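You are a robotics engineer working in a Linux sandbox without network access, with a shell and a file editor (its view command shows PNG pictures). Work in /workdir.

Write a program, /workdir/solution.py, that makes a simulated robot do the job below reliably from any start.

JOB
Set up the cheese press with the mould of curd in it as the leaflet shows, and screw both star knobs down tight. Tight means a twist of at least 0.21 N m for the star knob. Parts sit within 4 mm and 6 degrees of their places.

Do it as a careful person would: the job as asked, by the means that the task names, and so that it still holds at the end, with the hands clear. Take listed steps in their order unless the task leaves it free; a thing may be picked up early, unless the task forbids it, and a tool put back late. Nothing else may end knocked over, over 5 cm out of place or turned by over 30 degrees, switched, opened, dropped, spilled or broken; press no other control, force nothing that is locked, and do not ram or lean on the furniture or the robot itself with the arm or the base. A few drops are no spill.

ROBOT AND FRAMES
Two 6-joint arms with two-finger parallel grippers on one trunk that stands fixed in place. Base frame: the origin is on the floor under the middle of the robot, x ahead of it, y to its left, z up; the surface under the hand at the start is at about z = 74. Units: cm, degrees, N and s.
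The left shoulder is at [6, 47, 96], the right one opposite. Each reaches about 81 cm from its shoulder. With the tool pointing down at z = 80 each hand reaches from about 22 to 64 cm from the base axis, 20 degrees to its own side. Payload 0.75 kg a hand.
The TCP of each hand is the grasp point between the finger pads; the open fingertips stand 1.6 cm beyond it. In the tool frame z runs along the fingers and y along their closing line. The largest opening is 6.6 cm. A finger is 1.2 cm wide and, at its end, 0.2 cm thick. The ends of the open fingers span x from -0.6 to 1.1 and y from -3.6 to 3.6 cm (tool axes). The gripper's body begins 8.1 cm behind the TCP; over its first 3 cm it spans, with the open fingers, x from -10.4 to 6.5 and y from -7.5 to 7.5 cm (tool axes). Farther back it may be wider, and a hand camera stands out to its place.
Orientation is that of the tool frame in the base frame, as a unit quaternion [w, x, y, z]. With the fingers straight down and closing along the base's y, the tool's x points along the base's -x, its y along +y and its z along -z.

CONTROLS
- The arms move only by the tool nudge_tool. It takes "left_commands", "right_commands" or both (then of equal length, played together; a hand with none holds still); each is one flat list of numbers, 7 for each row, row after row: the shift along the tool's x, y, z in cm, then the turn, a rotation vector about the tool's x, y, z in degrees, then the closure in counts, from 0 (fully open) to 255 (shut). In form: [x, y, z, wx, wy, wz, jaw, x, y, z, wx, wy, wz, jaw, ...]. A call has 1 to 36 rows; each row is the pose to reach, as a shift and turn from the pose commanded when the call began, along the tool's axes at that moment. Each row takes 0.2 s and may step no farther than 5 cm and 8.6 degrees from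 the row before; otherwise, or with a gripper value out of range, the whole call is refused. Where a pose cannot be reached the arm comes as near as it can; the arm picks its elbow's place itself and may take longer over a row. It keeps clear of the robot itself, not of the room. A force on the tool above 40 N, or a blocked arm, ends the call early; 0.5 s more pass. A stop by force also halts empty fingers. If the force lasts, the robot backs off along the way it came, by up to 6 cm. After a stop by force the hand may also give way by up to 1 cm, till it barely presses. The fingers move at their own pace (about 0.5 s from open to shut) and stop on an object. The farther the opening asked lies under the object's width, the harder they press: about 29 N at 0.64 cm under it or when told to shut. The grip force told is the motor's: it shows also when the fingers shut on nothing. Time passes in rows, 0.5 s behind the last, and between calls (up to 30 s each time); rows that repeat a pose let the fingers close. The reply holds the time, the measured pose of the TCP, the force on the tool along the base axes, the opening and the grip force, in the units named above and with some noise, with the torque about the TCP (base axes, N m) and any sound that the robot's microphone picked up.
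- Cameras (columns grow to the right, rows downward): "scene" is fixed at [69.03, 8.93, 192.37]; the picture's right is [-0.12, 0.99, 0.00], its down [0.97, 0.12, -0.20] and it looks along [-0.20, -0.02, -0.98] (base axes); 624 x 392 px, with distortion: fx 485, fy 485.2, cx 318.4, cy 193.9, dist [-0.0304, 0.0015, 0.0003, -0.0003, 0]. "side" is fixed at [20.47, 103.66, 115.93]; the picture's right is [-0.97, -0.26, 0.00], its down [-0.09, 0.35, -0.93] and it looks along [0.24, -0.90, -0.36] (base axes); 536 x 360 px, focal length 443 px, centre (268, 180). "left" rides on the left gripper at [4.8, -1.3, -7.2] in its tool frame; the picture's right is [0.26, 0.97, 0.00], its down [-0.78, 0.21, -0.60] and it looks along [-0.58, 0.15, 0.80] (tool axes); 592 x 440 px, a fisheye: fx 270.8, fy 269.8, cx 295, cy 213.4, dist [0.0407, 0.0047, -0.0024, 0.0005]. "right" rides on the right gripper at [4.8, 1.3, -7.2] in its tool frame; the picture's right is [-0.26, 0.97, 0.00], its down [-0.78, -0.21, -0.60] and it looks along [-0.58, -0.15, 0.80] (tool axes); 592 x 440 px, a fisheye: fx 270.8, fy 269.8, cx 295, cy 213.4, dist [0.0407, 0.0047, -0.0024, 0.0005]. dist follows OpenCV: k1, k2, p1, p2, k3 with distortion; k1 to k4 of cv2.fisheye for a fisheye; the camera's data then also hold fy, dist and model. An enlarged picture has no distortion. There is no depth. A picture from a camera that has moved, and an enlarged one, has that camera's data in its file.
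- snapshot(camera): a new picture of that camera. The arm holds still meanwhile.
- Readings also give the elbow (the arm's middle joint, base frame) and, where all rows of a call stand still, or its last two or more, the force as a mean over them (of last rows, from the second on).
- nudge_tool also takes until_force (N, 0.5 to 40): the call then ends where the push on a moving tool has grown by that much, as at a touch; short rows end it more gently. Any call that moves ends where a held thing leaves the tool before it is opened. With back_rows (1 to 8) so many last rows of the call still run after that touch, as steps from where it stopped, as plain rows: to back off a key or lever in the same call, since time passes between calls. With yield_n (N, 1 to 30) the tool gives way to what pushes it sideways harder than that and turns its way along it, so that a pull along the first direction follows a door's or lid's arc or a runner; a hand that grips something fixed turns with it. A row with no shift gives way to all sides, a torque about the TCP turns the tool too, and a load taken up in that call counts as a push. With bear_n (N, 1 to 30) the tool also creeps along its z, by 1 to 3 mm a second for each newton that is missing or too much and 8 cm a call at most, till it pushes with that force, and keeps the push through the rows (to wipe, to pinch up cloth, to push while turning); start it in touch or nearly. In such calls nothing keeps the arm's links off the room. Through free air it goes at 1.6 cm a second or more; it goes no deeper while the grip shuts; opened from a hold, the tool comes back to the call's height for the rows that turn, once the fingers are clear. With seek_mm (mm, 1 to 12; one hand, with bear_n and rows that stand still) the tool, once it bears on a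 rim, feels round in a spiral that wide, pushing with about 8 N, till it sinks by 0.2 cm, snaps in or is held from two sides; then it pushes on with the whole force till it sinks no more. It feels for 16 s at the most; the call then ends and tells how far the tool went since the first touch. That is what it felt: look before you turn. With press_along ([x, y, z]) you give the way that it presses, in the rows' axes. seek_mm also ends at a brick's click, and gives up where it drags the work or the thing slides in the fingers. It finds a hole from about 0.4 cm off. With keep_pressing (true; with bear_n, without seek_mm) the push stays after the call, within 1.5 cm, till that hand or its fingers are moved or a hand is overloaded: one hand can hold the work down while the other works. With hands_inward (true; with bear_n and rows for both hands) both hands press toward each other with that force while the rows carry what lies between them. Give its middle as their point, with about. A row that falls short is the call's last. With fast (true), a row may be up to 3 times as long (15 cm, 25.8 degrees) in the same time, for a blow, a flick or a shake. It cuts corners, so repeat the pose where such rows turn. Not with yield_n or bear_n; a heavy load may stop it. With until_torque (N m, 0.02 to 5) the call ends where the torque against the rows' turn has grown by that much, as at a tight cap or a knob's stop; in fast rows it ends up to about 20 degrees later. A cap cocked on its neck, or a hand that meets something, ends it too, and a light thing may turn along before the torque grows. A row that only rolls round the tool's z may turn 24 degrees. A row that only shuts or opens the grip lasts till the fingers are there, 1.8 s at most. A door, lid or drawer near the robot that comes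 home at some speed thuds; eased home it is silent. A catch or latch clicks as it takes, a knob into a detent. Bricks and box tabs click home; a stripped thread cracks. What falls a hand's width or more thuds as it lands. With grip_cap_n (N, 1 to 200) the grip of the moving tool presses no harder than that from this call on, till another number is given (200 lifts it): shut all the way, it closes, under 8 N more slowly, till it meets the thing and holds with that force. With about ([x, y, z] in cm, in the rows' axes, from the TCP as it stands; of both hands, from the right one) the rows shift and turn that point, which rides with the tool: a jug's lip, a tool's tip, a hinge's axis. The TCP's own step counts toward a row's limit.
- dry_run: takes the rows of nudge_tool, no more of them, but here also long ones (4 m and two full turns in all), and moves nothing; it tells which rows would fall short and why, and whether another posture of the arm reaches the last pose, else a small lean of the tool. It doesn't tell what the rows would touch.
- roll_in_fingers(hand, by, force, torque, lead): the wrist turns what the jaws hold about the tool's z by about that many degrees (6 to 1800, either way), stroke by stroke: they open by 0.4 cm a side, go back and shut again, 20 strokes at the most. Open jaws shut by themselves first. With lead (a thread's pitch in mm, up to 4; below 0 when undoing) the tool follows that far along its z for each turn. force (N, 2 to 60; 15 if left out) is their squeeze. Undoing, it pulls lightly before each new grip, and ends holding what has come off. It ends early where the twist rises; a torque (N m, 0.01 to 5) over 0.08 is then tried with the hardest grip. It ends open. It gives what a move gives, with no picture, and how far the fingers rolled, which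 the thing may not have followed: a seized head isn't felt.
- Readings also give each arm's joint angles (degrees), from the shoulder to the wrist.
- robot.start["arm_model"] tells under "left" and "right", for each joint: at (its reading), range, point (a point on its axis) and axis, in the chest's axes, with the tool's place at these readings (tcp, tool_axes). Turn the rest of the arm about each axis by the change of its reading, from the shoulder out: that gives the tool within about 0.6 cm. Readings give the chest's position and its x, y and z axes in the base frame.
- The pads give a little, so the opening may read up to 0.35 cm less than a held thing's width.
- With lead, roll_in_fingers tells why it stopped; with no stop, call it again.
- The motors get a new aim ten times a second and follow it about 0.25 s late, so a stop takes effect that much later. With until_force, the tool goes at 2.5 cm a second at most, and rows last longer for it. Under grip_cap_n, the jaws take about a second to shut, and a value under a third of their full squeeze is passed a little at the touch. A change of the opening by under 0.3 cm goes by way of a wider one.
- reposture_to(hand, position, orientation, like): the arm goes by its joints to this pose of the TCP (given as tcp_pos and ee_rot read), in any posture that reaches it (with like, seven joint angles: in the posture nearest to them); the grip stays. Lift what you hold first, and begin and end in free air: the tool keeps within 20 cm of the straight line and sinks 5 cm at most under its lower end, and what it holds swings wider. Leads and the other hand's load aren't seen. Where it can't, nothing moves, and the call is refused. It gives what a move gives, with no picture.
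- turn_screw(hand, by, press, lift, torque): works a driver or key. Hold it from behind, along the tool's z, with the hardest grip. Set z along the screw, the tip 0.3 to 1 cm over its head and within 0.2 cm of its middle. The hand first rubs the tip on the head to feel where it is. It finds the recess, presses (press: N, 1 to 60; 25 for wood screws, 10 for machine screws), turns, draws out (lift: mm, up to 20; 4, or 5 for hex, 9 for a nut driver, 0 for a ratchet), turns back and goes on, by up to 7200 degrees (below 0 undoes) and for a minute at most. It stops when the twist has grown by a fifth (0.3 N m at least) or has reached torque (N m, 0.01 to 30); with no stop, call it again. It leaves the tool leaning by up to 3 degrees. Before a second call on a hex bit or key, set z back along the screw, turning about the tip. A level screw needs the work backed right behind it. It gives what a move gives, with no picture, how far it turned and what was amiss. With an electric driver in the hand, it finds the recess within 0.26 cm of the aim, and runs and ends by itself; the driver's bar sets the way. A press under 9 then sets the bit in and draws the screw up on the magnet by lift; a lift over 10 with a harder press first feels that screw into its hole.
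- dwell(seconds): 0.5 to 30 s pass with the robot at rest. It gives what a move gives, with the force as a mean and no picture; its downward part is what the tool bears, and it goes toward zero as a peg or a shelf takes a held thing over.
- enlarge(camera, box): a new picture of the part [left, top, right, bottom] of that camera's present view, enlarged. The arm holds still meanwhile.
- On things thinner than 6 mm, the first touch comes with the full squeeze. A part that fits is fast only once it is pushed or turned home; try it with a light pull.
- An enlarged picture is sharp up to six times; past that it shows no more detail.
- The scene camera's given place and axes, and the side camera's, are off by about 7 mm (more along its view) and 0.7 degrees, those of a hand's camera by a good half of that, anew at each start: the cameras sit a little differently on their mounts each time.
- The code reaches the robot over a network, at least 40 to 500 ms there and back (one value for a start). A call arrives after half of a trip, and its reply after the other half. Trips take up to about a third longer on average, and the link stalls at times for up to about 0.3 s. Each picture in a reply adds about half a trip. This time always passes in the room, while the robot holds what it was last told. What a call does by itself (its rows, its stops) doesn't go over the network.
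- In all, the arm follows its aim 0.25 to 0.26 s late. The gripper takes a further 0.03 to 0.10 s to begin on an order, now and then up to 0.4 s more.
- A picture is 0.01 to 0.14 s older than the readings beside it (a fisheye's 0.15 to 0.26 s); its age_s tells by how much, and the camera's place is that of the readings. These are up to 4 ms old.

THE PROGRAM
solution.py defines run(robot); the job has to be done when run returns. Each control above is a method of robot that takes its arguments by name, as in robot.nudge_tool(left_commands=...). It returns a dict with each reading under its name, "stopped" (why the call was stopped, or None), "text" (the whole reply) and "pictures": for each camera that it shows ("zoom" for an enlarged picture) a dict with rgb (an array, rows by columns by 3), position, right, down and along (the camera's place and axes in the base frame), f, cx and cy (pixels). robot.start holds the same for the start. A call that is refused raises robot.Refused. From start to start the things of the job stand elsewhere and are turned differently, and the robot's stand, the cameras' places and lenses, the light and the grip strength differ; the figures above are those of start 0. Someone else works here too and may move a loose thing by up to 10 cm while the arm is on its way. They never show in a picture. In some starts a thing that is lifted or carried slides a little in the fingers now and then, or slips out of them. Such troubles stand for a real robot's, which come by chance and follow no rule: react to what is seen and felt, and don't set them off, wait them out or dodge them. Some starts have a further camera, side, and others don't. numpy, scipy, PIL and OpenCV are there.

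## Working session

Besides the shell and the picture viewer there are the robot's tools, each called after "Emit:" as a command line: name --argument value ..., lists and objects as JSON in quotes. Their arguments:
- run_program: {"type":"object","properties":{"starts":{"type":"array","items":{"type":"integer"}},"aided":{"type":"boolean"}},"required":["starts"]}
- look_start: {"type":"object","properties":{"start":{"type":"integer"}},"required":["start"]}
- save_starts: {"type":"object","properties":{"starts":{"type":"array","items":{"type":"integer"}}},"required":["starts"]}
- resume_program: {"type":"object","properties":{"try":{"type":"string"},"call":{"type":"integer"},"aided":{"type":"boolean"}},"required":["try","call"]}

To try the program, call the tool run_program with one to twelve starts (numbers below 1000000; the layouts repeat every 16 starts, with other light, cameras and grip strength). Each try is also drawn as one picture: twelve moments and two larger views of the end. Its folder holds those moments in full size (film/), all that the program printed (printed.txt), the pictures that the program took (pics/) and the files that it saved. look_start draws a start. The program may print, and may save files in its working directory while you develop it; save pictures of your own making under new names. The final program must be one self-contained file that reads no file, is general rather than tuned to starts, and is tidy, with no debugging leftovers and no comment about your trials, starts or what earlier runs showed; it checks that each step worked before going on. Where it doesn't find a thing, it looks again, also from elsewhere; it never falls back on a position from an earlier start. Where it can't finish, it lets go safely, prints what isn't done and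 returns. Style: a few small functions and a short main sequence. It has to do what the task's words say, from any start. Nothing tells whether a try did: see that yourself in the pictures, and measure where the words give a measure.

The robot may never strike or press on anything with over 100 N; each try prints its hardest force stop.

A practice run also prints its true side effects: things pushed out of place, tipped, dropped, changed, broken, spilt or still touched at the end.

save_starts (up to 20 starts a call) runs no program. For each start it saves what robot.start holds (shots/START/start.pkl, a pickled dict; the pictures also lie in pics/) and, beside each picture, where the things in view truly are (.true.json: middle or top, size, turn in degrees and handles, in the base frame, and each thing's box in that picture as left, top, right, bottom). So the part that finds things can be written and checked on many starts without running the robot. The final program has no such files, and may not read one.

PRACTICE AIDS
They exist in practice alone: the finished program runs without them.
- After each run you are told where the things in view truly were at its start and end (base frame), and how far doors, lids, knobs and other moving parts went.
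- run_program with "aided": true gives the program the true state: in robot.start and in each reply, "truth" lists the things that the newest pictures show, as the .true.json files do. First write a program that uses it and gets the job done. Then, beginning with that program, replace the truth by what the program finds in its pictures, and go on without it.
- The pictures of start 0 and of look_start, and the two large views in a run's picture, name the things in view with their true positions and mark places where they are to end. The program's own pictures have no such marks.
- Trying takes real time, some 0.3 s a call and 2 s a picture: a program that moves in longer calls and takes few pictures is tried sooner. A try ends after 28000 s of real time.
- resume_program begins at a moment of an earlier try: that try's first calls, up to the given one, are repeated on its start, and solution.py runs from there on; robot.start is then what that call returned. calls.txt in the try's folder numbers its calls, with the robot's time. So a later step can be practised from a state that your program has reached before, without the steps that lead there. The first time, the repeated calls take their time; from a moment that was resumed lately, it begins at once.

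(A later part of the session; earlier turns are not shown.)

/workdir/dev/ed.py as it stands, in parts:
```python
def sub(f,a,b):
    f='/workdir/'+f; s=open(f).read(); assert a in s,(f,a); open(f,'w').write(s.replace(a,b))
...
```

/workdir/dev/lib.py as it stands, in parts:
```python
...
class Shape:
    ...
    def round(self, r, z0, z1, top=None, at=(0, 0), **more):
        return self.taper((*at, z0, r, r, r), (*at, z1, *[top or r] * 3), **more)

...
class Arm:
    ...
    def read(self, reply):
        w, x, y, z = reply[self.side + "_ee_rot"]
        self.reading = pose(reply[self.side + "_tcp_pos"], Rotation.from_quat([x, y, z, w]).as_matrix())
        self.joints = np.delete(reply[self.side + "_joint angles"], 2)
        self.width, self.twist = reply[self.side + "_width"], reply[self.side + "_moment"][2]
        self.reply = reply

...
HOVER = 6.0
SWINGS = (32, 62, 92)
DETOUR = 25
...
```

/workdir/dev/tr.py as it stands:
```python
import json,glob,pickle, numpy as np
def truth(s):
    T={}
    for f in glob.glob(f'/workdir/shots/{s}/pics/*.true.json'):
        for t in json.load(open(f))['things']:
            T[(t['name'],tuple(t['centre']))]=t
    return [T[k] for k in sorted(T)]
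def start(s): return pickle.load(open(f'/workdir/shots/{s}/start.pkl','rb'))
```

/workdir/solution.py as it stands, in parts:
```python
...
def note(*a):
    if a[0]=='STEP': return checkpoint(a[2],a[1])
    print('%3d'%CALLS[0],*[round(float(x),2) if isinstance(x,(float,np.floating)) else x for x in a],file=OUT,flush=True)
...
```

```bash
cd /workdir; cat src/k_screw.py src/l_main.py; cat dev/build.py dev/rec.py dev/x_drop.py; ls dev data; cat dev/ed.py
```

```text
# ---------------------------------------------------------------- screwing

PITCH = 0.125
TIGHT = 0.45
TOUCHING = TABLE + 21.5


def stance(room, knob):
    """The arm and the grip from which a knob is best turned, with strokes as long as they come easily."""
    seat = Seat(pose(knob.pose[:3, 3]), 0.5)
    plans = [Plan(Visits(room.obstacles(), arm, knob, seat, SPINS[:4], swing)) for arm in room.arms for swing in SWINGS]
    plan = min(plans, key=lambda plan: plan.cost - 0.15 * plan.swing)
    if np.isinf(plan.cost):
        raise Trouble("a star knob is out of reach")
    return plan


def draw_up(arm, knob, angle):
    """Turns a gripped knob on in small steps, by this angle at most; tells whether its twist at rest shows it tight."""
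    axis = arm.reading @ inv(arm.pose) @ knob.pose
    for _ in range(int(angle / 2.5)):
        arm.send(np.array([axis @ turn("z", -2.5) @ inv(axis) @ arm.command] * 2))
        note("PROBE", heading(arm.pose @ DOWN), heading(arm.command @ DOWN), arm.twist, arm.width, arm.reply[arm.side + "_contact_force"])
        if arm.twist > TIGHT:
            return True
    return False


def screw(room, knob):
    """Turns a knob by strokes down to its washer, or from there by most of a turn; tells whether it has come tight."""
    plan, angle = stance(room, knob), max(300, 360 * (knob.pose[2, 3] - TOUCHING) / PITCH)
    arm, middle, turned = plan.arm, heading(plan.seat.pose), 0.0
    aim = lambda spin: pose(knob.pose[:3, 3]) @ turn("z", middle + spin) @ plan.grip
    spin = lambda: wrap(heading(arm.pose @ inv(plan.grip)) - middle)
    flats = lambda: plan.swing - (plan.swing + middle - heading(knob.pose)) % 60
    swing = lambda to, *more, **options: arm.follow(arm.calibration.inverse(aim(np.linspace(spin(), to, 31))), *more, **options)
    arm.open_to(opening(plan.thick))
    room.travel(arm, shift(z=3) @ aim(flats()))
    room.measure(arm, room.look(arm, True), knob, [0.03, 0.03, 0.03, 0, 0, 4], [0.03, 0.03, 0.1, 0, 0, 15])
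    reach_around(arm, aim(flats()))
    tight = False
    while turned < angle and not tight:
        if turned:
            swing(flats())
            arm.settle(aim(flats()), inv(plan.grip), level=0.2, height=0.35)
        arm.open_to(0)
        if not swing(-plan.swing, 0.9 if knob.pose[2, 3] > TOUCHING + 0.15 else 0.6, False, until_torque=0.3):
            tight = draw_up(arm, knob, min(spin() + plan.swing, 40))
        step = max(flats() - spin(), 0.1)
        note("STROKE", arm.side, 180 - slant(plan.grip), plan.swing, step, knob.pose[2, 3] - TABLE, arm.width, arm.twist, arm.joints[2], arm.miss(aim(spin()), inv(plan.grip))[:3])
        knob.pose, turned = shift(z=-PITCH * step / 360) @ knob.pose @ turn("z", -step), turned + step
        arm.open_to(opening(plan.thick))
    lift(arm, 3)
    if tight and knob.pose[2, 3] > TOUCHING + 0.3:
        raise Trouble("a star knob jams before it is down")
    return tight


def tighten(room):
    """Screws the knobs down in turn, so that the bar stays level, until both have proved tight twice running."""
    proofs = 0
    for _ in range(8):
        proofs = proofs + 1 if all([screw(room, knob) for knob in room.named("star knob")]) else 0
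        if proofs == 2:
            return True
    raise Trouble("the star knobs do not come tight")


# ---------------------------------------------------------------- the job

# The leaflet's steps: the part, its places along the base, the height of its foot, and how far above that it meets its guides.
RODS = (-ROD_SPAN, ROD_SPAN)
STEPS = [("whey pan", [0], 3.1, 1.3), ("draining grid", [0], 3.5, 2.1), ("mould", [0], 4.3, 3.5),
         ("follower", [0], 9.3, 2.1), ("pressing block", [0], 10.1, 3.3), ("cross bar", [0], 15.75, 7.1),
         ("spring", RODS, 17.75, 4.75), ("washer", RODS, 20.95, 1.55), ("star knob", RODS, 22.05, 0.45)]


def persist(room, step, *arguments):
    """Repeats a step until it has worked; after any trouble it first empties the hands and looks around anew."""
    trouble = None
    for _ in range(10):
        try:
            if trouble and room.base:
                empty_hands(room)
                room.survey()
            trouble = None
            if step(room, *arguments):
                return
        except (Trouble, room.robot.Refused) as error:
            note("TROUBLE", error)
            trouble = error
    raise trouble or Trouble("a part did not come to sit in its place")


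def assemble(room, name, seat, later):
    """Makes the next move toward filling a seat; tells whether a part sits there now."""
    if any(inspect(room, thing, seat) for thing in room.loose() if thing.entry):
        return True
    plan = plan_move(room, name, seat, later)
    pick(room, plan)
    put(room, plan.arm, plan.seat.turned(plan.swing))
    return plan.thing.seated


def unfinished(room):
    parts = Counter({name: len(places) for name, places, _, _ in STEPS}) - Counter(t.name for t in room.things if t.seated)
    return [f"the {name} is not in place" for name in parts.elements()] + ["the star knobs are not screwed tight"]


def run(robot):
    room = Room(robot)
    try:
        persist(room, Room.explore)
        note("STEP", "ready", room)
        for name, places, height, entry in STEPS:
            seats = [Seat(shift(x, 0, height), entry, room.base) for x in places]
            for seat in seats:
                persist(room, assemble, name, seat, seats[-1])
                note("STEP", name, room)
        persist(room, tighten)
        print("The press is set up and both star knobs are tight.")
    except (Trouble, robot.Refused) as trouble:
        print(f"Stopped, as {trouble}. Not done: {'; '.join(unfinished(room))}.")
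    with suppress(Trouble, robot.Refused):
        empty_hands(room)
    for arm in room.arms:
        with suppress(Trouble, robot.Refused):
            room.park(arm)
import glob,sys
src=''.join(open(f).read() for f in sorted(glob.glob('/workdir/src/*.py')))
open('/workdir/dev/lib.py','w').write(src)
if len(sys.argv)>1:
    tail=''.join(open('/workdir/dev/'+a).read() for a in sys.argv[1:] if a!='-')
    open('/workdir/solution.py','w').write(src.rstrip('\n')+'\n'+('\n\n'+tail if tail else ''))
import pickle, time, traceback
np.set_printoptions(precision=2,suppress=True,linewidth=200)
LOG=[]; OUT=open('log.txt','w'); CALLS=[0]
def note(*a):
    if a[0]=='STEP': return checkpoint(a[2],a[1])
    print('%3d'%CALLS[0],*[round(float(x),2) if isinstance(x,(float,np.floating)) else x for x in a],file=OUT,flush=True)
class Rec:
    def __init__(s,robot): s.r=robot; s.start=robot.start; s.Refused=robot.Refused; s.keep('start',{},robot.start)
    def keep(s,n,k,r):
        d={a:b for a,b in r.items() if a not in('pictures','arm_model')}
        d['pictures']={c:{a:b for a,b in p.items() if a!='rgb'} for c,p in r.get('pictures',{}).items()}
        LOG.append((n,k,d))
    def __getattr__(s,n):
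        def f(**k):
            t=time.time(); r=getattr(s.r,n)(**k); CALLS[0]+=1; r['wall']=time.time()-t; s.keep(n,k,r)
            if r.get('stopped'): note('STOPPED',n,r['stopped'])
            for l in r.get('text','').splitlines():
                if 'sound' in l or 'short' in l or 'heard' in l: note('TEXT',l[:200])
            return r
        return f
def spy(owner,name,after):
    f=owner[name] if isinstance(owner,dict) else getattr(owner,name)
    def g(*a,**k):
        r=f(*a,**k); after(r,*a,**k); return r
    owner.__setitem__(name,g) if isinstance(owner,dict) else setattr(owner,name,g)
SHAPES={id(k.shape):n for n,k in KINDS.items()}; FITS=[]
def _fit(r,s,bodies,spread,frame,views,others=()):
    n=SHAPES.get(id(bodies[0][0]),'fingers')
    if len(views)<6 or n=='base':
        note('  fit',n,'match',s.match,'n',s.count,'moved',between(frame,s.change@frame),'sd',np.sqrt(np.diag(s.covariance)))
        FITS.append((CALLS[0],n,bodies[0][1],s.pose,[v.pose for v in views]))
spy(Fit,'__init__',_fit)
_add=Calibration.add
def add(s,j,T,noise):
    m=between(s.forward(j),T); _add(s,j,T,noise); note('  calib miss',m,'left',between(s.forward(j),T),'noise',noise[[0,3]])
Calibration.add=add
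spy(TableMap,'locate',lambda r,s,v,rough: r is None and note('  locate failed',rough))
spy(Arm,'settle',lambda r,s,goal,point=np.eye(4),*a,**k: note('  settled',s.miss(goal,point)))
spy(Arm,'move',lambda r,s,goal,*a,**k: note('  moved',s.miss(goal,s.load.grip if s.load else np.eye(4)),'F',s.reply[s.side+'_contact_force']))
spy(Arm,'open_to',lambda r,s,w: note('  jaw',w,'->',s.width))
spy(Survey,'find',lambda r,s,k,*a: r[0]<1.75 and note('  find',k.name,r[0],r[1] and r[1].pose[:3,3]))
spy(Room,'search',lambda r,s,*a: note('survey',' '.join('%s(%.1f,%.1f,%.1f,%.0f)'%(t.name.split()[-1][:4],*t.pose[:3,3],heading(t.pose)) for t in s.things)))
spy(globals(),'plan_move',lambda p,*a: note('PLAN',p.thing.name,p.thing.pose[:3,3],p.arm.side,'lean',180-slant(p.grip),'cost',p.cost,'grip',p.grip[:3,3],'to',p.seat.pose[:3,3]))
spy(globals(),'lower',lambda r,arm,seat: note('LOWER',r,(arm.pose@arm.load.grip-seat.pose)[:3,3],'elbow',arm.joints[2],'F',arm.reply[arm.side+'_contact_force'][2]))
spy(globals(),'put',lambda r,room,arm,seat,*a: (note('PUT',sum(t.seated for t in room.things)),tell(seat)))
class Pk(pickle.Pickler):
    def persistent_id(s,o):
        if isinstance(o,Rec): return ('robot',0)
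        if isinstance(o,TableMap): return ('map',0)
        if isinstance(o,Kind): return ('kind',o.name)
        if isinstance(o,Shape): return ('shape',SHAPES[id(o)])
        if isinstance(o,type) and globals().get(o.__name__) is o and o.__module__==Room.__module__: return ('class',o.__name__)
def checkpoint(room,tag='',**more):
    room.scene.rgb=None
    for a in room.arms: a.reply={k:v for k,v in a.reply.items() if k!='pictures'}
    Pk(open('state%d.pkl'%CALLS[0],'wb')).dump((room,more)); note('CHECKPOINT',CALLS[0],tag)
    if not hasattr(room.map,'saved'): room.map.saved=1; np.save('map.npy',np.float16(room.map.grain))
def restore(robot,folder,call):
    m=TableMap.__new__(TableMap); m.grain=np.float32(np.load(f'/workdir/runs/{folder}/map.npy'))
    class U(pickle.Unpickler):
        def persistent_load(s,p): return robot if p[0]=='robot' else m if p[0]=='map' else KINDS[p[1]] if p[0]=='kind' else KINDS[p[1]].shape if p[0]=='shape' else globals()[p[1]]
    CALLS[0]=call; return U(open(f'/workdir/runs/{folder}/state{call}.pkl','rb')).load()[0]
main=run
def run(robot):
    robot=Rec(robot)
    try: main(robot)
    except Exception: note(traceback.format_exc()); print(traceback.format_exc()[-300:])
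    finally: pickle.dump((LOG,FITS),open('log.pkl','wb')); note('cpu',time.process_time(),'sim',max(r.get('time',0) for _,_,r in LOG))
def truths(): return next((r['truth'] for _,_,r in LOG[::-1] if 'truth' in r),[])
def tell(seat):
    T=[t for t in truths() if norm(np.subtract(t['centre'],seat.pose[:3,3])*[1,1,.3])<3.5]
    if T: note('TRUTH',[(t['name'].split()[-1],t['centre'],t['yaw'],t['tilt']) for t in T])

def main(robot):
    room=Room(robot); room.explore(); checkpoint(room,'ready')
    rnd=np.random.default_rng(int(abs(room.base.pose[0,3])*1000))
    for name,heights in (('spring',(2,4,7)),('star knob',(2,4,7)),('pressing block',(6,)),('washer',(5,))):
        for n,thing in enumerate(room.named(name)):
            for h in heights[n:]+(15,)*n*(name!='washer'):
                h*=rnd.uniform(.8,1.25)
                try:
                    plan=cheapest(takings(room,thing))
                    if plan.cost>60: break
                    plan.origin=plan.seat; arm=plan.arm
                    pick(room,plan); arm.move(shift(z=h-plan.origin.rise)@arm.pose,.5)
                    arm.open_to(plan.thick+.3); arm.load=None; thing.pose=plan.origin.pose; arm.open_to(opening(plan.thick))
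                    arm.move(shift(z=max(0,7-h)+.1)@arm.pose,.5); room.look(arm)
                    T=min((t for t in truths() if name in t['name']),key=lambda t:norm(t['centre'][:2]-thing.pose[:2,3]),default=None)
                    note('DROP',name,h,'lean',180-slant(plan.grip),T and (np.round(T['centre']-thing.pose[:3,3],1),T['tilt'],T['size']))
                    if not T or T['tilt']>10 or norm(T['centre'][:2]-thing.pose[:2,3])>4: break
                except (Trouble,robot.Refused) as e:
                    note('TROUBLE',e); empty_hands(room); break
    for arm in room.arms: room.park(arm)
    room.tiles(); note('END',[(t['name'],t['centre'],t['yaw'],t['tilt']) for t in truths() if t.get('tilt',0)>3]); checkpoint(room,'dropped')
    for arm in room.arms[::-1][:1]: room.look_around(arm)
data:
hand
parts
set
src_021
src_022
sv0
sv1
sv10
sv11
sv12
sv2
sv3
sv4
sv5
sv6
sv7
sv8
sv9

dev:
an1.py
an2.py
an3.py
an_joint.py
an_tau.py
base0.py
basefit.py
basefit2.py
build.py
cam0.py
dset.py
ed.py
fits.py
kin.py
lib.py
loc0.py
mkset.py
mont.py
ov2.py
peaks.py
probe.py
rec.py
show.sh
slips.py
st.py
stack.py
standchk.py
t_base.py
t_col.py
t_col2.py
t_dims.py
t_find.py
t_find2.py
t_finger.py
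t_knob.py
t_look.py
t_miss.py
t_parts.py
t_parts2.py
t_plan.py
t_plan2.py
t_plan3.py
t_rank.py
t_rank_show.py
t_reach.py
t_search.py
t_search_show.py
t_spring.py
t_stand.py
t_vis.py
t_washer.py
t_washer2.py
t_x.py
tools.py
tr.py
wall.py
x_a.py
x_b.py
x_c.py
x_d.py
x_drop.py
x_e.py
x_survey.py
def sub(f,a,b):
    f='/workdir/'+f; s=open(f).read(); assert a in s,(f,a); open(f,'w').write(s.replace(a,b))
def cut(f,a,b,new):
    f='/workdir/'+f; s=open(f).read(); i=s.index(a); j=s.index(b,i) if b else len(s); open(f,'w').write(s[:i]+new+s[j:])
```

```bash
cd /workdir; ls runs/023_start0 runs/023_start0/pics | head -40; for s in 36 37; do echo == $s; grep -E "STROKE|PRESS|TROUBLE" runs/022_start$s/log.txt | cut -c1-150 | tail -50; done
```

```text
runs/023_start0:
calls.txt
film
film.png
log.pkl
log.txt
map.npy
pics
printed.txt
solution.py
state312.pkl
state33.pkl

runs/023_start0/pics:
000_left.json
000_left.png
000_right.json
000_right.png
000_scene.json
000_scene.png
000_side.json
000_side.png
009_zoom.json
009_zoom.png
010_zoom.json
010_zoom.png
011_zoom.json
011_zoom.png
012_zoom.json
012_zoom.png
013_zoom.json
013_zoom.png
014_zoom.json
014_zoom.png
015_zoom.json
015_zoom.png
019_left.json
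019_left.png
023_left.json
023_left.png
== 36
525 STROKE right 0.0 92 180.27 21.94 3.17 0.03 81.0 [-0.05  0.37  0.13]
529 STROKE right 0.0 92 179.79 21.88 3.13 0.04 81.0 [-0.04  0.46  0.22]
533 STROKE right 0.0 92 180.21 21.82 3.16 0.06 80.9 [-0.03  0.54  0.19]
537 STROKE right 0.0 92 180.09 21.75 3.12 0.05 81.4 [0.01 0.66 0.23]
541 STROKE right 0.0 92 179.81 21.69 3.11 0.08 81.2 [0.05 0.51 0.14]
546 STROKE right 0.0 92 179.93 21.63 3.08 0.07 81.1 [0.09 0.29 0.26]
557 STROKE right 25.0 32 30.05 22.11 3.18 0.08 55.7 [-0.03 -0.02  0.09]
561 STROKE right 25.0 32 59.71 22.1 3.15 0.09 55.5 [-0.08  0.05 -0.12]
565 STROKE right 25.0 32 60.11 22.08 3.16 0.04 55.6 [-0.15  0.06 -0.12]
569 STROKE right 25.0 32 59.85 22.06 3.15 0.05 56.2 [-0.15 -0.02 -0.06]
573 STROKE right 25.0 32 59.79 22.04 3.16 0.08 56.5 [-0.07  0.01 -0.09]
577 STROKE right 25.0 32 60.25 22.02 3.15 0.08 56.5 [-0.02  0.07  0.01]
581 STROKE right 25.0 32 60.26 22.0 3.14 0.08 56.0 [-0.14  0.05  0.01]
585 STROKE right 25.0 32 58.97 21.98 3.17 0.06 57.0 [-0.09  0.03 -0.1 ]
589 STROKE right 25.0 32 60.62 21.95 3.15 0.09 56.6 [-0.05  0.04 -0.01]
593 STROKE right 25.0 32 60.44 21.93 3.14 0.13 56.5 [-0.15  0.08  0.08]
597 STROKE right 25.0 32 59.76 21.91 3.13 0.02 56.1 [0.05 0.01 0.03]
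601 STROKE right 25.0 32 60.62 21.89 3.16 0.1 56.2 [0.03 0.04 0.23]
605 STROKE right 25.0 32 59.29 21.87 3.13 0.12 56.3 [-0.2   0.07  0.04]
609 STROKE right 25.0 32 59.7 21.85 3.09 0.09 56.4 [-0.04  0.05 -0.09]
613 STROKE right 25.0 32 60.43 21.83 3.09 0.08 56.7 [-0.04  0.03  0.12]
617 STROKE right 25.0 32 59.85 21.81 3.13 0.12 57.1 [-0.05  0.01 -0.02]
621 STROKE right 25.0 32 59.8 21.79 3.13 0.12 56.5 [-0.13  0.04 -0.14]
625 STROKE right 25.0 32 60.15 21.77 3.06 0.1 56.6 [-0.13  0.03 -0.  ]
629 STROKE right 25.0 32 59.8 21.75 3.08 0.12 57.2 [-0.17  0.07 -0.03]
633 STROKE right 25.0 32 60.12 21.73 3.07 0.1 56.9 [-0.09  0.02 -0.1 ]
637 STROKE right 25.0 32 59.78 21.7 3.06 0.08 57.3 [-0.08  0.01 -0.01]
641 STROKE right 25.0 32 60.52 21.68 3.03 0.1 57.0 [-0.02  0.03  0.07]
645 STROKE right 25.0 32 59.64 21.66 3.06 0.12 57.2 [-0.17  0.01 -0.01]
649 STROKE right 25.0 32 60.19 21.64 3.07 0.08 57.0 [0.01 0.03 0.11]
653 STROKE right 25.0 32 60.0 21.62 3.05 0.09 57.0 [ 0.01  0.03 -0.01]
657 STROKE right 25.0 32 59.72 21.6 3.08 0.09 57.3 [-0.14  0.04  0.09]
661 STROKE right 25.0 32 60.28 21.58 3.06 0.11 56.9 [-0.01  0.   -0.01]
673 STROKE right 0.0 92 168.69 21.61 3.14 0.06 81.4 [-0.05  0.1   0.09]
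678 STROKE right 0.0 92 180.3 21.56 3.12 0.04 81.5 [-0.07  0.07  0.24]
694 STROKE right 25.0 32 44.98 21.58 3.14 0.07 57.2 [ 0.05  0.   -0.12]
698 STROKE right 25.0 32 60.1 21.56 3.12 0.09 57.4 [-0.09 -0.02 -0.09]
702 STROKE right 25.0 32 60.14 21.54 3.17 0.12 57.0 [-0.05 -0.06 -0.1 ]
706 STROKE right 25.0 32 60.04 21.52 3.13 0.12 57.1 [-0.15  0.04 -0.01]
710 STROKE right 25.0 32 59.93 21.5 3.17 0.07 56.9 [-0.03 -0.03 -0.08]
714 STROKE right 25.0 32 59.98 21.48 3.17 0.1 57.8 [-0.07  0.03  0.07]
726 STROKE right 0.0 92 179.04 21.49 3.14 0.13 81.6 [-0.05  0.01  0.06]
732 STROKE right 0.0 92 85.84 21.43 3.04 0.49 80.4 [0.43 0.   0.22]
749 STROKE right 25.0 32 58.69 21.46 3.18 0.2 58.0 [ 0.02  0.04 -0.29]
753 STROKE right 25.0 32 60.33 21.43 3.17 0.21 57.4 [ 0.03  0.07 -0.05]
757 STROKE right 25.0 32 59.13 21.41 3.06 0.51 57.7 [ 0.06 -0.01  0.06]
763 STROKE right 25.0 32 2.45 21.39 3.08 0.5 65.8 [-0.08  0.    0.13]
782 STROKE right 0.0 92 14.86 21.42 3.08 0.5 80.1 [-0.    0.03  0.14]
801 STROKE right 25.0 32 12.98 21.35 3.06 0.38 59.0 [0.36 0.01 0.29]
808 STROKE right 25.0 32 5.75 21.35 3.07 0.61 66.3 [-0.1  -0.02  0.03]
== 37
583 STROKE right 35.0 32 60.05 21.98 3.17 0.12 57.5 [ 0.11 -0.03  0.03]
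587 STROKE right 35.0 32 60.04 21.96 3.15 0.11 57.8 [ 0.14 -0.04  0.03]
591 STROKE right 35.0 32 59.96 21.93 3.17 0.1 57.8 [ 0.01 -0.04  0.08]
595 STROKE right 35.0 32 60.29 21.91 3.18 0.12 57.2 [ 0.02 -0.05 -0.02]
599 STROKE right 35.0 32 59.31 21.89 3.18 0.1 57.9 [ 0.08 -0.05 -0.08]
603 STROKE right 35.0 32 59.74 21.87 3.15 0.1 58.1 [ 0.07 -0.03 -0.11]
607 STROKE right 35.0 32 60.55 21.85 3.16 0.1 57.7 [ 0.05 -0.08 -0.03]
611 STROKE right 35.0 32 60.05 21.83 3.13 0.12 58.0 [-0.11 -0.03 -0.21]
615 STROKE right 35.0 32 59.74 21.81 3.14 0.09 58.4 [ 0.08 -0.03 -0.05]
620 STROKE right 35.0 32 59.94 21.79 3.15 0.12 58.0 [-0.06  0.01 -0.07]
624 STROKE right 35.0 32 60.34 21.77 3.15 0.08 58.0 [ 0.08 -0.03  0.12]
628 STROKE right 35.0 32 60.09 21.75 3.14 0.13 57.9 [-0.02  0.02  0.07]
632 STROKE right 35.0 32 60.26 21.73 3.12 0.09 57.4 [ 0.18 -0.08 -0.05]
636 STROKE right 35.0 32 59.38 21.71 3.1 0.1 58.4 [ 0.12 -0.07 -0.13]
640 STROKE right 35.0 32 60.25 21.68 3.1 0.07 58.1 [-0.06 -0.02  0.04]
644 STROKE right 35.0 32 60.06 21.66 3.1 0.1 58.0 [-0.02 -0.06 -0.  ]
648 STROKE right 35.0 32 59.56 21.64 3.1 0.11 58.5 [ 0.   -0.03  0.04]
652 STROKE right 35.0 32 60.36 21.62 3.09 0.09 57.9 [-0.05 -0.09 -0.22]
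656 STROKE right 35.0 32 60.28 21.6 3.11 0.13 57.6 [ 0.13 -0.06  0.04]
660 STROKE right 35.0 32 59.83 21.58 3.1 0.11 57.9 [ 0.04 -0.07  0.01]
664 STROKE right 35.0 32 59.75 21.56 3.1 0.09 58.6 [ 0.05 -0.05 -0.01]
668 STROKE right 35.0 32 60.23 21.54 3.11 0.06 58.4 [ 0.08 -0.04 -0.01]
679 STROKE right 0.0 92 160.84 22.18 3.16 0.05 82.3 [-0.03  0.11  0.28]
685 STROKE right 0.0 92 179.9 22.12 3.18 0.04 82.3 [0.03 0.17 0.38]
691 STROKE right 0.0 92 180.29 22.06 3.18 0.03 82.4 [0.02 0.34 0.37]
696 STROKE right 0.0 92 179.89 22.0 3.18 0.06 82.9 [0.13 0.84 0.4 ]
702 STROKE right 0.0 92 180.0 21.94 3.15 0.08 83.1 [0.22 0.83 0.29]
707 STROKE right 0.0 92 179.97 21.87 3.09 0.09 83.3 [0.25 0.87 0.26]
712 STROKE right 0.0 92 179.5 21.81 3.09 0.14 83.4 [0.4  0.8  0.17]
717 STROKE right 0.0 92 180.36 21.75 3.11 0.05 83.1 [0.45 0.3  0.34]
723 STROKE right 0.0 92 179.72 21.69 3.11 0.09 83.1 [0.49 0.16 0.43]
730 TROUBLE the star knob is not seen where it should be
732 PRESS 0.75 374 False [-0.4   0.04  0.    0.    0.   -0.14]
751 STROKE right 30.0 32 43.85 21.48 3.17 0.04 53.8 [-0.02  0.11  0.1 ]
755 STROKE right 30.0 32 59.92 21.46 3.18 0.12 54.0 [-0.01  0.1  -0.13]
759 STROKE right 30.0 32 60.3 21.44 3.18 0.11 53.4 [ 0.04  0.04 -0.05]
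763 STROKE right 30.0 32 60.16 21.42 3.18 0.1 53.3 [ 0.06  0.07 -0.11]
767 STROKE right 30.0 32 59.37 21.4 3.16 0.14 54.1 [-0.1   0.03  0.03]
771 STROKE right 30.0 32 60.28 21.38 3.15 0.1 53.7 [-0.07  0.05 -0.08]
784 STROKE right 0.0 92 161.72 21.6 3.2 0.06 84.3 [-0.04 -0.03  0.2 ]
789 STROKE right 0.0 92 179.8 21.54 3.14 0.03 84.3 [0.01 0.14 0.37]
795 STROKE right 0.0 92 157.89 21.48 3.14 0.47 84.0 [ 0.05 -0.    0.15]
806 STROKE right 30.0 32 57.11 21.31 3.15 0.12 54.1 [0.02 0.02 0.12]
810 STROKE right 30.0 32 59.98 21.29 3.16 0.17 54.3 [-0.06  0.06 -0.12]
814 STROKE right 30.0 32 59.98 21.27 3.11 0.29 53.2 [-0.18  0.07 -0.11]
822 STROKE right 30.0 32 11.6 21.25 3.16 0.52 65.3 [-0.14  0.09  0.04]
836 STROKE right 0.0 92 18.0 21.49 3.11 0.6 82.7 [-0.08 -0.1   0.12]
850 STROKE right 30.0 32 10.32 21.33 3.13 0.33 54.0 [-0.13 -0.02 -0.21]
856 STROKE right 30.0 32 6.91 21.32 3.11 0.47 63.5 [-0.08  0.05  0.01]
873 STROKE right 0.0 92 19.49 21.51 3.12 0.57 82.4 [-0.23 -0.17 -0.25]
```

```bash
cd /workdir/dev; cat slips.py mkset.py dset.py t_search.py t_search_show.py mont.py fits.py st.py show.sh
```

```text
from st import *
for folder in sys.argv[1:]:
    C=calls(folder)
    for i,(n,k,r) in C.items():
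        if r.get('stopped') and 'left the tool' in r['stopped']:
            side='left' if 'left hand' in r['stopped'] else 'right'
            print(folder,i,r['stopped'][:40])
            j=i
            while C[j][2].get(side+'_finger_force',99)>3 or j==i: j-=1
            for m in range(j,i+1):
                q=C[m][2]
                if side+'_tcp_pos' in q: print('   ',m,q['time'],q[side+'_tcp_pos'],q[side+'_width'],q[side+'_finger_force'],len(C[m][1].get(side+'_commands',[]))//7)
"""Copies the survey pictures of all runs to data/set and stores their poses in the true frame."""
from st import *
import os,shutil
num=lambda p:int(p.split('/')[-1].split('_')[0])
src=[('sv%d'%s,f'/workdir/data/sv{s}',s%12) for s in range(13)]
src+=[(f.split('/')[-1],f,int(f.split('start')[1])%16) for f in sorted(glob.glob('/workdir/runs/0*')) if f.split('/')[-1][:3]>='017']
for i,(n,f,s) in enumerate(src):
    d=f'/workdir/data/set/{n}'
    if i%2!=int(sys.argv[1]) or os.path.exists(d+'/poses.pkl'): continue
    z=sorted(glob.glob(f+'/pics/*zoom.png'),key=num)[:7]
    if len(z)<4 or num(z[0])>20: continue
    h=[p for p in sorted(glob.glob(f+'/pics/*left.png')+glob.glob(f+'/pics/*right.png'),key=num) if num(z[-1])<num(p)<45][:6] if n[0]=='0' else []
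    os.makedirs(d,exist_ok=True)
    for p in z+h: shutil.copy(p,d); shutil.copy(p[:-4]+'.json',d)
    vs=[load(p) for p in z]; tiles=vs[:-1]; T=[t for t in true_things(s) if t.name=='base'][0].pose
    b=likeliest([Survey(tiles)],KINDS['base'],[],LIKELY); fit=Fit([(BASE,b.pose)],[.3,.3,1,.8,.8,.5],b.pose,vs)
    T=min((T,T@turn('z',180)),key=lambda A:abs(wrap(heading(A)-heading(fit.pose)))); fix=T@inv(fit.pose)
    for v in vs: v.pose=fix@v.pose
    m=TableMap(tiles); H=[]
    for p in h:
        v=load(p); v.pose=fix@v.pose
        if m.locate(v,True) is not None: H.append((os.path.basename(p),v.pose))
    pickle.dump(([(os.path.basename(p),v.pose) for p,v in zip(z[:len(tiles)],vs)],H,s),open(d+'/poses.pkl','wb')); print(n,len(H),end='; ',flush=True)
from st import *
def dataset(part=None,only=None):
    for i,d in enumerate(sorted(glob.glob('/workdir/data/set/*'))):
        n=d.split('/')[-1]
        if part is not None and i%2!=part or only and not any(o in n for o in only): continue
        Z,H,s=pickle.load(open(d+'/poses.pkl','rb'))
        def get(L):
            out=[]
            for p,T in L: v=load(d+'/'+p); v.pose=T; out.append(v)
            return out
        TT=true_things(s)
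        for k in (16,):
            for t in true_things(s+k):
                if sum(u.name==t.name for u in TT)<(WANTED+['base']).count(t.name) and all(u.name!=t.name or norm(u.pose[:2,3]-t.pose[:2,3])>1 for u in TT): TT.append(t)
        yield n,get(Z),get(H),TT
"""whole search per case: merits of true finds, and of the best false find once all are known"""
from dset import *
part=int(sys.argv[1]); R=[]
for n,tiles,H,TT in dataset(part,sys.argv[3:] or None):
    t0=time.time(); S=Survey(tiles); things=[]; out=[]
    for name in ['base']+WANTED:
        m,t=S.find(KINDS[name],things); e=min([norm(u.pose[:2,3]-t.pose[:2,3]) for u in TT if u.name==name]+[99]) if t else -1
        if m>SURE: things.append(t)
        R.append((n,0,name,'true',m,e))
    dt=time.time()-t0
    if sys.argv[2]=='f':
      for vi,s in enumerate([S]+[Survey([h]) for h in H[:6]]):
        for name in ('spring','washer','star knob','cross bar','pressing block'):
            m,t=s.find(KINDS[name],things); R.append((n,vi,name,'false',m,t and t.pose[:3,3]))
    R.append((n,0,'time','time',dt,0))
pickle.dump(R,open(f'/tmp/search{part}.pkl','wb'))
from tools import *
np.set_printoptions(precision=1)
R=pickle.load(open('/tmp/search0.pkl','rb'))+pickle.load(open('/tmp/search1.pkl','rb'))
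print('time',np.percentile([r[4] for r in R if r[2]=='time'],[50,100]))
for name in dict.fromkeys(['base']+WANTED):
    Q=[r for r in R if r[2]==name and r[3]=='true']
    print(name,' '.join('%.2f'%x for x in np.percentile([r[4] for r in Q],[0,10,50])),'|',' '.join('%s:%.2f/%.1f'%(r[0],r[4],r[5]) for r in Q if r[4]<1.75 or (r[5]>.7 and name!='leaflet')))
    for hand in (0,1):
        Q=sorted([r for r in R if r[2]==name and r[3]=='false' and (r[1]>0)==hand],key=lambda r:-r[4])
        if Q: print('    false',['scene','hand'][hand],'>1.2:',sum(r[4]>1.2 for r in Q),'of',len(Q),' '.join('%s/%d:%.2f%s'%(r[0],r[1],r[4],r[5]) for r in Q[:4]))
import cv2, numpy as np, sys, glob
def mont(ims,cols,w=420,h=None,out='/tmp/a.png',labels=None):
    h=h or w; T=[]
    for k,im in enumerate(ims):
        if isinstance(im,str): im=cv2.imread(im)
        s=min(w/im.shape[1],h/im.shape[0]); im=cv2.resize(im,None,fx=s,fy=s,interpolation=cv2.INTER_AREA if s<1 else cv2.INTER_CUBIC)
        o=np.zeros((h,w,3),np.uint8); o[:im.shape[0],:im.shape[1]]=im[:h,:w]
        if labels: cv2.putText(o,str(labels[k]),(4,16),0,.55,(0,255,0),2)
        T.append(o)
    while len(T)%cols: T.append(np.zeros((h,w,3),np.uint8))
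    cv2.imwrite(out,np.vstack([np.hstack(T[i:i+cols]) for i in range(0,len(T),cols)]))
if __name__=='__main__':
    d=sys.argv[1]; cols=int(sys.argv[2]); w,h=map(int,sys.argv[3].split('x')); ns=sys.argv[4:]
    fs=[sorted(glob.glob(f'/workdir/{d if "/" in d else "runs/"+d}/pics/{int(n):03d}_*.png'))[0] for n in ns]
    mont(fs,cols,w,h,labels=ns)
"""fits.py RUN name [first last]: overlays of the logged fits"""
from tools import *
def picmap(folder,LOG):
    num=lambda f:int(f.split('/')[-1].split('_')[0])
    pics=sorted(glob.glob(f'/workdir/runs/{folder}/pics/*.png'),key=num)
    last=int(open(f'/workdir/runs/{folder}/log.txt').read().splitlines()[-1].split()[0]); off=last-len(LOG)+1
    calls=[i+off for i,(n,k,r) in enumerate(LOG) if n in('snapshot','enlarge')]
    return dict(zip(calls[::-1],pics[::-1]))
def overlays(folder,name,lo=0,hi=9999,size=330,both=True):
    LOG,FITS=pickle.load(open(f'/workdir/runs/{folder}/log.pkl','rb')); ims=[];labs=[]
    P=picmap(folder,LOG)
    for c,n,T0,T1,vs in FITS:
        if n==name and lo<=c<=hi:
            f=P[max(k for k in P if k<=c)]; v=load(f); v.pose=vs[0]
            ims.append(overlay(v,[(KINDS[n].shape,T0,(0,255,0))]*both+[(KINDS[n].shape,T1)],size=size)); labs.append(c)
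    return ims,labs
if __name__=='__main__':
    ims,labs=overlays(sys.argv[1],sys.argv[2],*map(int,sys.argv[3:5])); mont(ims,min(len(ims),5),330,330,labels=labs)
from tools import *
import lib
def state(folder,call):
    class U(pickle.Unpickler):
        def persistent_load(s,p): return None if p[0] in('robot','map') else KINDS[p[1]] if p[0]=='kind' else KINDS[p[1]].shape if p[0]=='shape' else getattr(lib,p[1])
    return U(open(f'/workdir/runs/{folder}/state{call}.pkl','rb')).load()[0]
def calls(folder):
    LOG,_=pickle.load(open(f'/workdir/runs/{folder}/log.pkl','rb')); last=int([l for l in open(f'/workdir/runs/{folder}/log.txt')][-1].split()[0]); off=last-len(LOG)+1
    return {i+off:e for i,e in enumerate(LOG)}
def joints(r,side): return np.delete(r[side+'_joint angles'],2)
#!/bin/bash
# show.sh [run folder] [extra grep -v patterns]
d=${1:-$(ls -d /workdir/runs/* | tail -1)}; shift
grep -v -e 'calib miss' -e 'fit base' "$@" $d/log.txt | sed 's/  */ /g; s/ sd \[.*//; s/\[ /[/g; s/ \]/]/g' | cut -c1-170
```

```bash
cd /workdir; python3 - <<'E'
import glob,re,numpy as np,collections
D=collections.defaultdict(list)
for f in sorted(glob.glob('runs/02[012]_*/log.txt')):
    M=collections.defaultdict(list)
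    for l in open(f):
        if 'STROKE' in l:
            p=l.split(); m=[float(x) for x in l[l.index('[')+1:l.index(']')].split()] if '[' in l else None
            if m and float(p[5])>2*float(p[4])-12: M[int(float(p[4]))].append(np.hypot(*m[:2]))
    print(f.split('/')[1],{k:(len(v),round(max(v),2)) for k,v in M.items()})
    for k,v in M.items(): D[k]+=v
for k,v in D.items(): print(k,len(v),np.percentile(v,[50,90,99,100]).round(2))
E
cd dev; python3 slips.py $(cd ../runs; ls -d 01[5-9]* 02[0-2]*) 2>&1 | grep -v '^   ' | head -30
```

```text
020_start4 {4: (1, np.float64(0.15))}
020_start5 {}
020_start8 {}
021_start1 {}
021_start10 {32: (37, np.float64(0.25)), 62: (16, np.float64(0.2))}
021_start12 {92: (8, np.float64(0.3)), 32: (28, np.float64(0.17))}
021_start13 {32: (38, np.float64(0.15)), 92: (9, np.float64(0.19))}
021_start14 {32: (70, np.float64(0.25))}
021_start15 {}
021_start6 {92: (11, np.float64(0.11)), 32: (35, np.float64(0.09))}
021_start9 {}
022_start32 {32: (37, np.float64(0.15)), 62: (17, np.float64(0.2))}
022_start33 {32: (34, np.float64(0.26)), 92: (10, np.float64(0.26))}
022_start34 {32: (68, np.float64(0.2)), 62: (1, np.float64(0.12))}
022_start35 {32: (35, np.float64(0.18)), 92: (10, np.float64(0.17))}
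022_start36 {92: (11, np.float64(0.66)), 32: (34, np.float64(0.21))}
022_start37 {32: (35, np.float64(0.2)), 92: (9, np.float64(0.91))}
022_start39 {92: (11, np.float64(0.31)), 32: (34, np.float64(0.21))}
022_start40 {92: (12, np.float64(0.18)), 32: (34, np.float64(0.16))}
022_start41 {92: (17, np.float64(0.27))}
022_start43 {92: (9, np.float64(0.22)), 32: (35, np.float64(0.19))}
022_start46 {32: (70, np.float64(0.24))}
022_start47 {32: (35, np.float64(0.25)), 92: (10, np.float64(0.32))}
4 1 [0.15 0.15 0.15 0.15]
32 659 [0.08 0.18 0.23 0.26]
62 34 [0.09 0.18 0.2  0.2 ]
92 127 [0.14 0.31 0.89 0.91]
018_start5 159 stopped in row 17 (right hand): the held
020_start5 165 stopped in row 1 (right hand): the held 
020_start5 286 stopped in row 8 (right hand): the held 
021_start14 196 stopped in row 5 (left hand): the held t
022_start34 428 stopped in row 4 (right hand): the held 
```

```bash
cd /workdir; for s in 0 1 2 4 6 10 12 13; do ls runs/023_start$s/pics/*.png | sed 's/.*\///' | sort -n | tail -9 | tr '\n' ' '; echo; done; cat dev/tools.py; ls pics | head
```

```text
345_zoom.png 346_zoom.png 347_zoom.png 348_zoom.png 349_zoom.png 350_zoom.png 353_right.png 356_right.png 359_right.png 
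353_zoom.png 354_zoom.png 355_zoom.png 356_zoom.png 357_zoom.png 358_zoom.png 361_right.png 364_right.png 367_right.png 
292_zoom.png 293_zoom.png 294_zoom.png 295_zoom.png 296_zoom.png 298_zoom.png 301_right.png 304_right.png 307_right.png 
293_zoom.png 294_zoom.png 295_zoom.png 296_zoom.png 297_zoom.png 298_zoom.png 302_right.png 305_right.png 308_right.png 
318_zoom.png 319_zoom.png 320_zoom.png 321_zoom.png 322_zoom.png 323_zoom.png 326_right.png 330_right.png 333_right.png 
330_zoom.png 331_zoom.png 332_zoom.png 333_zoom.png 334_zoom.png 335_zoom.png 338_right.png 342_right.png 345_right.png 
333_zoom.png 334_zoom.png 335_zoom.png 336_zoom.png 337_zoom.png 338_zoom.png 342_right.png 345_right.png 348_right.png 
341_zoom.png 342_zoom.png 343_zoom.png 344_zoom.png 345_zoom.png 346_zoom.png 349_right.png 353_right.png 356_right.png 
import json,glob,pickle,time,sys
sys.path.insert(0,'/workdir/dev')
from lib import *
from mont import mont
from tr import truth,start
from scipy.spatial import cKDTree
np.set_printoptions(precision=3,suppress=True,linewidth=170)
def load(path):
    if not path.endswith('.png'): path=sorted(glob.glob(path+'*.png'))[0]
    p=json.load(open(path[:-4]+'.json')); p['rgb']=cv2.imread(path)[...,::-1].copy(); return View(p)
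def reading(r,side):
    q=r[side+'_ee_rot']; return pose(r[side+'_tcp_pos'],Rotation.from_quat([*q[1:],q[0]]).as_matrix())
def overlay(view,items,others=(),gamma=0.7,crop=True,scale=None,size=600):
    im=(255*(view.rgb[...,::-1]/255.)**gamma).astype(np.uint8); P=[]
    for sh,T,*c in items:
        p,t=visible_edges([(sh,T)],view,[o for o in others if o[0] is not sh],2000); P.append((view.project(p),c[0] if c else (0,0,255)))
    b=np.array([0,0,*view.size]); A=np.concatenate([p for p,_ in P])
    if crop and len(A):
        m=0.12*np.ptp(A,axis=0).max()+6; b=np.clip(np.r_[A.min(0)-m,A.max(0)+m],0,np.tile(view.size,2)).astype(int)
    s=size/max(b[2]-b[0],b[3]-b[1]); im=cv2.resize(im[b[1]:b[3],b[0]:b[2]],None,fx=s,fy=s,interpolation=cv2.INTER_CUBIC)
    for p,c in P:
        for u in ((p-b[:2]+.5)*s-.5): cv2.circle(im,tuple(int(v*16) for v in u),20,c,-1,cv2.LINE_AA,4)
    return im
def raw_edges(sh,T,view):
    eye=view.pose[:3,3]; p=carry(T,sh.edges[:,:3]); t=sh.edges[:,3:6]@T[:3,:3].T
    return p+sh.edges[:,6:]*unit(np.cross(t,p-eye)),t
def tune(make,params,sd,cases,spread,rounds=(3,2,1,1),others=lambda c:()):
    """cases: dicts with views,T. Joint fit of the dimensions and the poses."""
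    names=list(params); x0=np.array([params[n] for n in names],float); x=x0.copy(); sd=np.array([sd.get(n,sd['*']) for n in names])
    basis=np.diag(spread)[np.nonzero(spread)]; K=len(basis)
    for c in cases: c['u']=np.zeros(K); c['T0']=c['T'].copy()
    for wide in rounds:
        sh=make(**dict(zip(names,x))); shs=[make(**dict(zip(names,x+0.004*e))) for e in np.eye(len(x))]
        N=np.diag(1/sd**2); g=(x0-x)/sd**2; blocks=[]; ms=[]
        for c in cases:
            A=[];B=[];R=[];W=[]
            for v in c['views']:
                p,t=visible_edges([(sh,c['T'])],v,others(c),2000)
                if len(p)<4: continue
                px=v.project(p); al=unit(v.project(p+.01*t)-px); ac=al[:,::-1]*[1,-1]
                depth=np.median(norm(p-v.pose[:3,3],axis=1))/v.focal[0]
                want=max(.8,.012/depth)*wide
                e=np.eye(4); e[:3,3]=v.pose[:3,0]*want*depth*.01*20
                step=want; st,sl=edge_profiles(v,p,t,[np.eye(4)],1.0,want*depth)
                sc,ne=edge_peaks(st); j=(sc[:,17:24]*np.exp(-.5*(np.arange(-3,4)/2.5)**2)).argmax(1)+17; r=np.arange(len(p))
                res=ne[r,j]*step; w=sc[r,j]*np.exp(-.5*(ne[r,j]/2.)**2)/step**2; ms.append(sc[:,20].mean())
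                def d(s,T):
                    q,tt=raw_edges(s,T,v); i=cKDTree(np.c_[q,.3*abs(tt)]).query(np.c_[p,.3*abs(t)])[1]
                    q=q[i]+tt[i]*((p-q[i])*tt[i]).sum(1,keepdims=True); return np.clip(((v.project(q)-px)*ac).sum(1),-.02/depth,.02/depth)
                A.append(np.array([d(s,c['T'])/.004 for s in shs]).T)
                B.append(np.array([((v.project(carry(c['T0']@motion((c['u']+1e-3*e)@basis)@inv(c['T']),p))-px)*ac).sum(1)/1e-3 for e in np.eye(K)]).T); R.append(res); W.append(w)
            if not A: blocks.append(None); continue
            A,B,R,W=map(np.concatenate,(A,B,R,W)); C=inv(B.T@(B*W[:,None])+np.eye(K)); AB=A.T@(B*W[:,None]); gb=B.T@(W*R)-c['u']
            N+=A.T@(A*W[:,None])-AB@C@AB.T; g+=A.T@(W*R)-AB@C@gb; blocks.append((C,AB,gb))
        dx=np.linalg.solve(N,g); x=x+dx
        for c,b in zip(cases,blocks):
            if b: c['u']=c['u']+b[0]@(b[2]-b[1].T@dx); c['T']=c['T0']@motion(c['u']@basis)
    print('match %.2f'%np.mean(ms),' '.join('%s=%.3f(%.3f)'%(n,v,s) for n,v,s in zip(names,x,np.sqrt(np.diag(inv(N))))))
    return dict(zip(names,x))

NAMES={'press base':'base','cheese mould':'mould','brass washer':'washer'}
def true_things(s):
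    out=[]
    for t in truth(s):
        n=NAMES.get(t['name'],t['name'])
        if n in KINDS:
            T=shift(*t['centre'][:2],round(t['centre'][2]-t['size'][2]/2,1))@turn('z',t['yaw']); T[2,3]=74 if T[2,3]<74.2 else T[2,3]
            out.append(Thing(KINDS[n],T@turn('z',90)@shift(-9.65) if n=='leaflet' else T))
    return out
```

```bash
cd /workdir; for s in 0 1 2 4 6 10 12 13; do d=data/fallen/023_start$s; mkdir -p $d/pics; r=runs/023_start$s; cp $r/log.* $r/*.pkl $r/map.npy $d/; for p in $(ls $r/pics/*.png | sed 's/.*\///' | sort -n | tail -9); do cp $r/pics/$p $r/pics/${p%.png}.json $d/pics/; done; done
python3 - <<'E'
import sys; sys.path.insert(0,'/workdir/dev')
from ed import *
sub('src/i_plan.py','SWINGS = (32, 62, 92)','SWINGS = (32, 62)')
open('/workdir/dev/build.py','w').write('''import glob,sys,re
src=''.join(open(f).read() for f in sorted(glob.glob('/workdir/src/*.py')))
open('/workdir/dev/lib.py','w').write(src+'\\ndef note(*a): pass\\n')
if sys.argv[1:]==['-']:
    src=re.sub(r'(?m)^ *note\\(.*\\n','',src); assert 'note(' not in src
    open('/workdir/solution.py','w').write(src.rstrip('\\n')+'\\n')
elif len(sys.argv)>1:
    open('/workdir/solution.py','w').write(src.rstrip('\\n')+'\\n\\n\\n'+''.join(open('/workdir/dev/'+a).read() for a in sys.argv[1:]))
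''')
E
python3 dev/build.py -; python3 -m py_compile solution.py; wc solution.py; awk 'length>130' solution.py | wc -l
cd dev; (python3 t_search.py 0 f & python3 t_search.py 1 f; wait); python3 t_search_show.py
```

```text
 1746 10713 84662 solution.py
3
Still running in the background as job /tmp/bash_jobs.1000/39e198f17f4e (pid 7426).cp: warning: source file 'runs/023_start0/log.pkl' specified more than once
cp: warning: source file 'runs/023_start1/log.pkl' specified more than once
cp: warning: source file 'runs/023_start2/log.pkl' specified more than once
cp: warning: source file 'runs/023_start4/log.pkl' specified more than once
cp: warning: source file 'runs/023_start6/log.pkl' specified more than once
cp: warning: source file 'runs/023_start10/log.pkl' specified more than once
cp: warning: source file 'runs/023_start12/log.pkl' specified more than once
cp: warning: source file 'runs/023_start13/log.pkl' specified more than once
```

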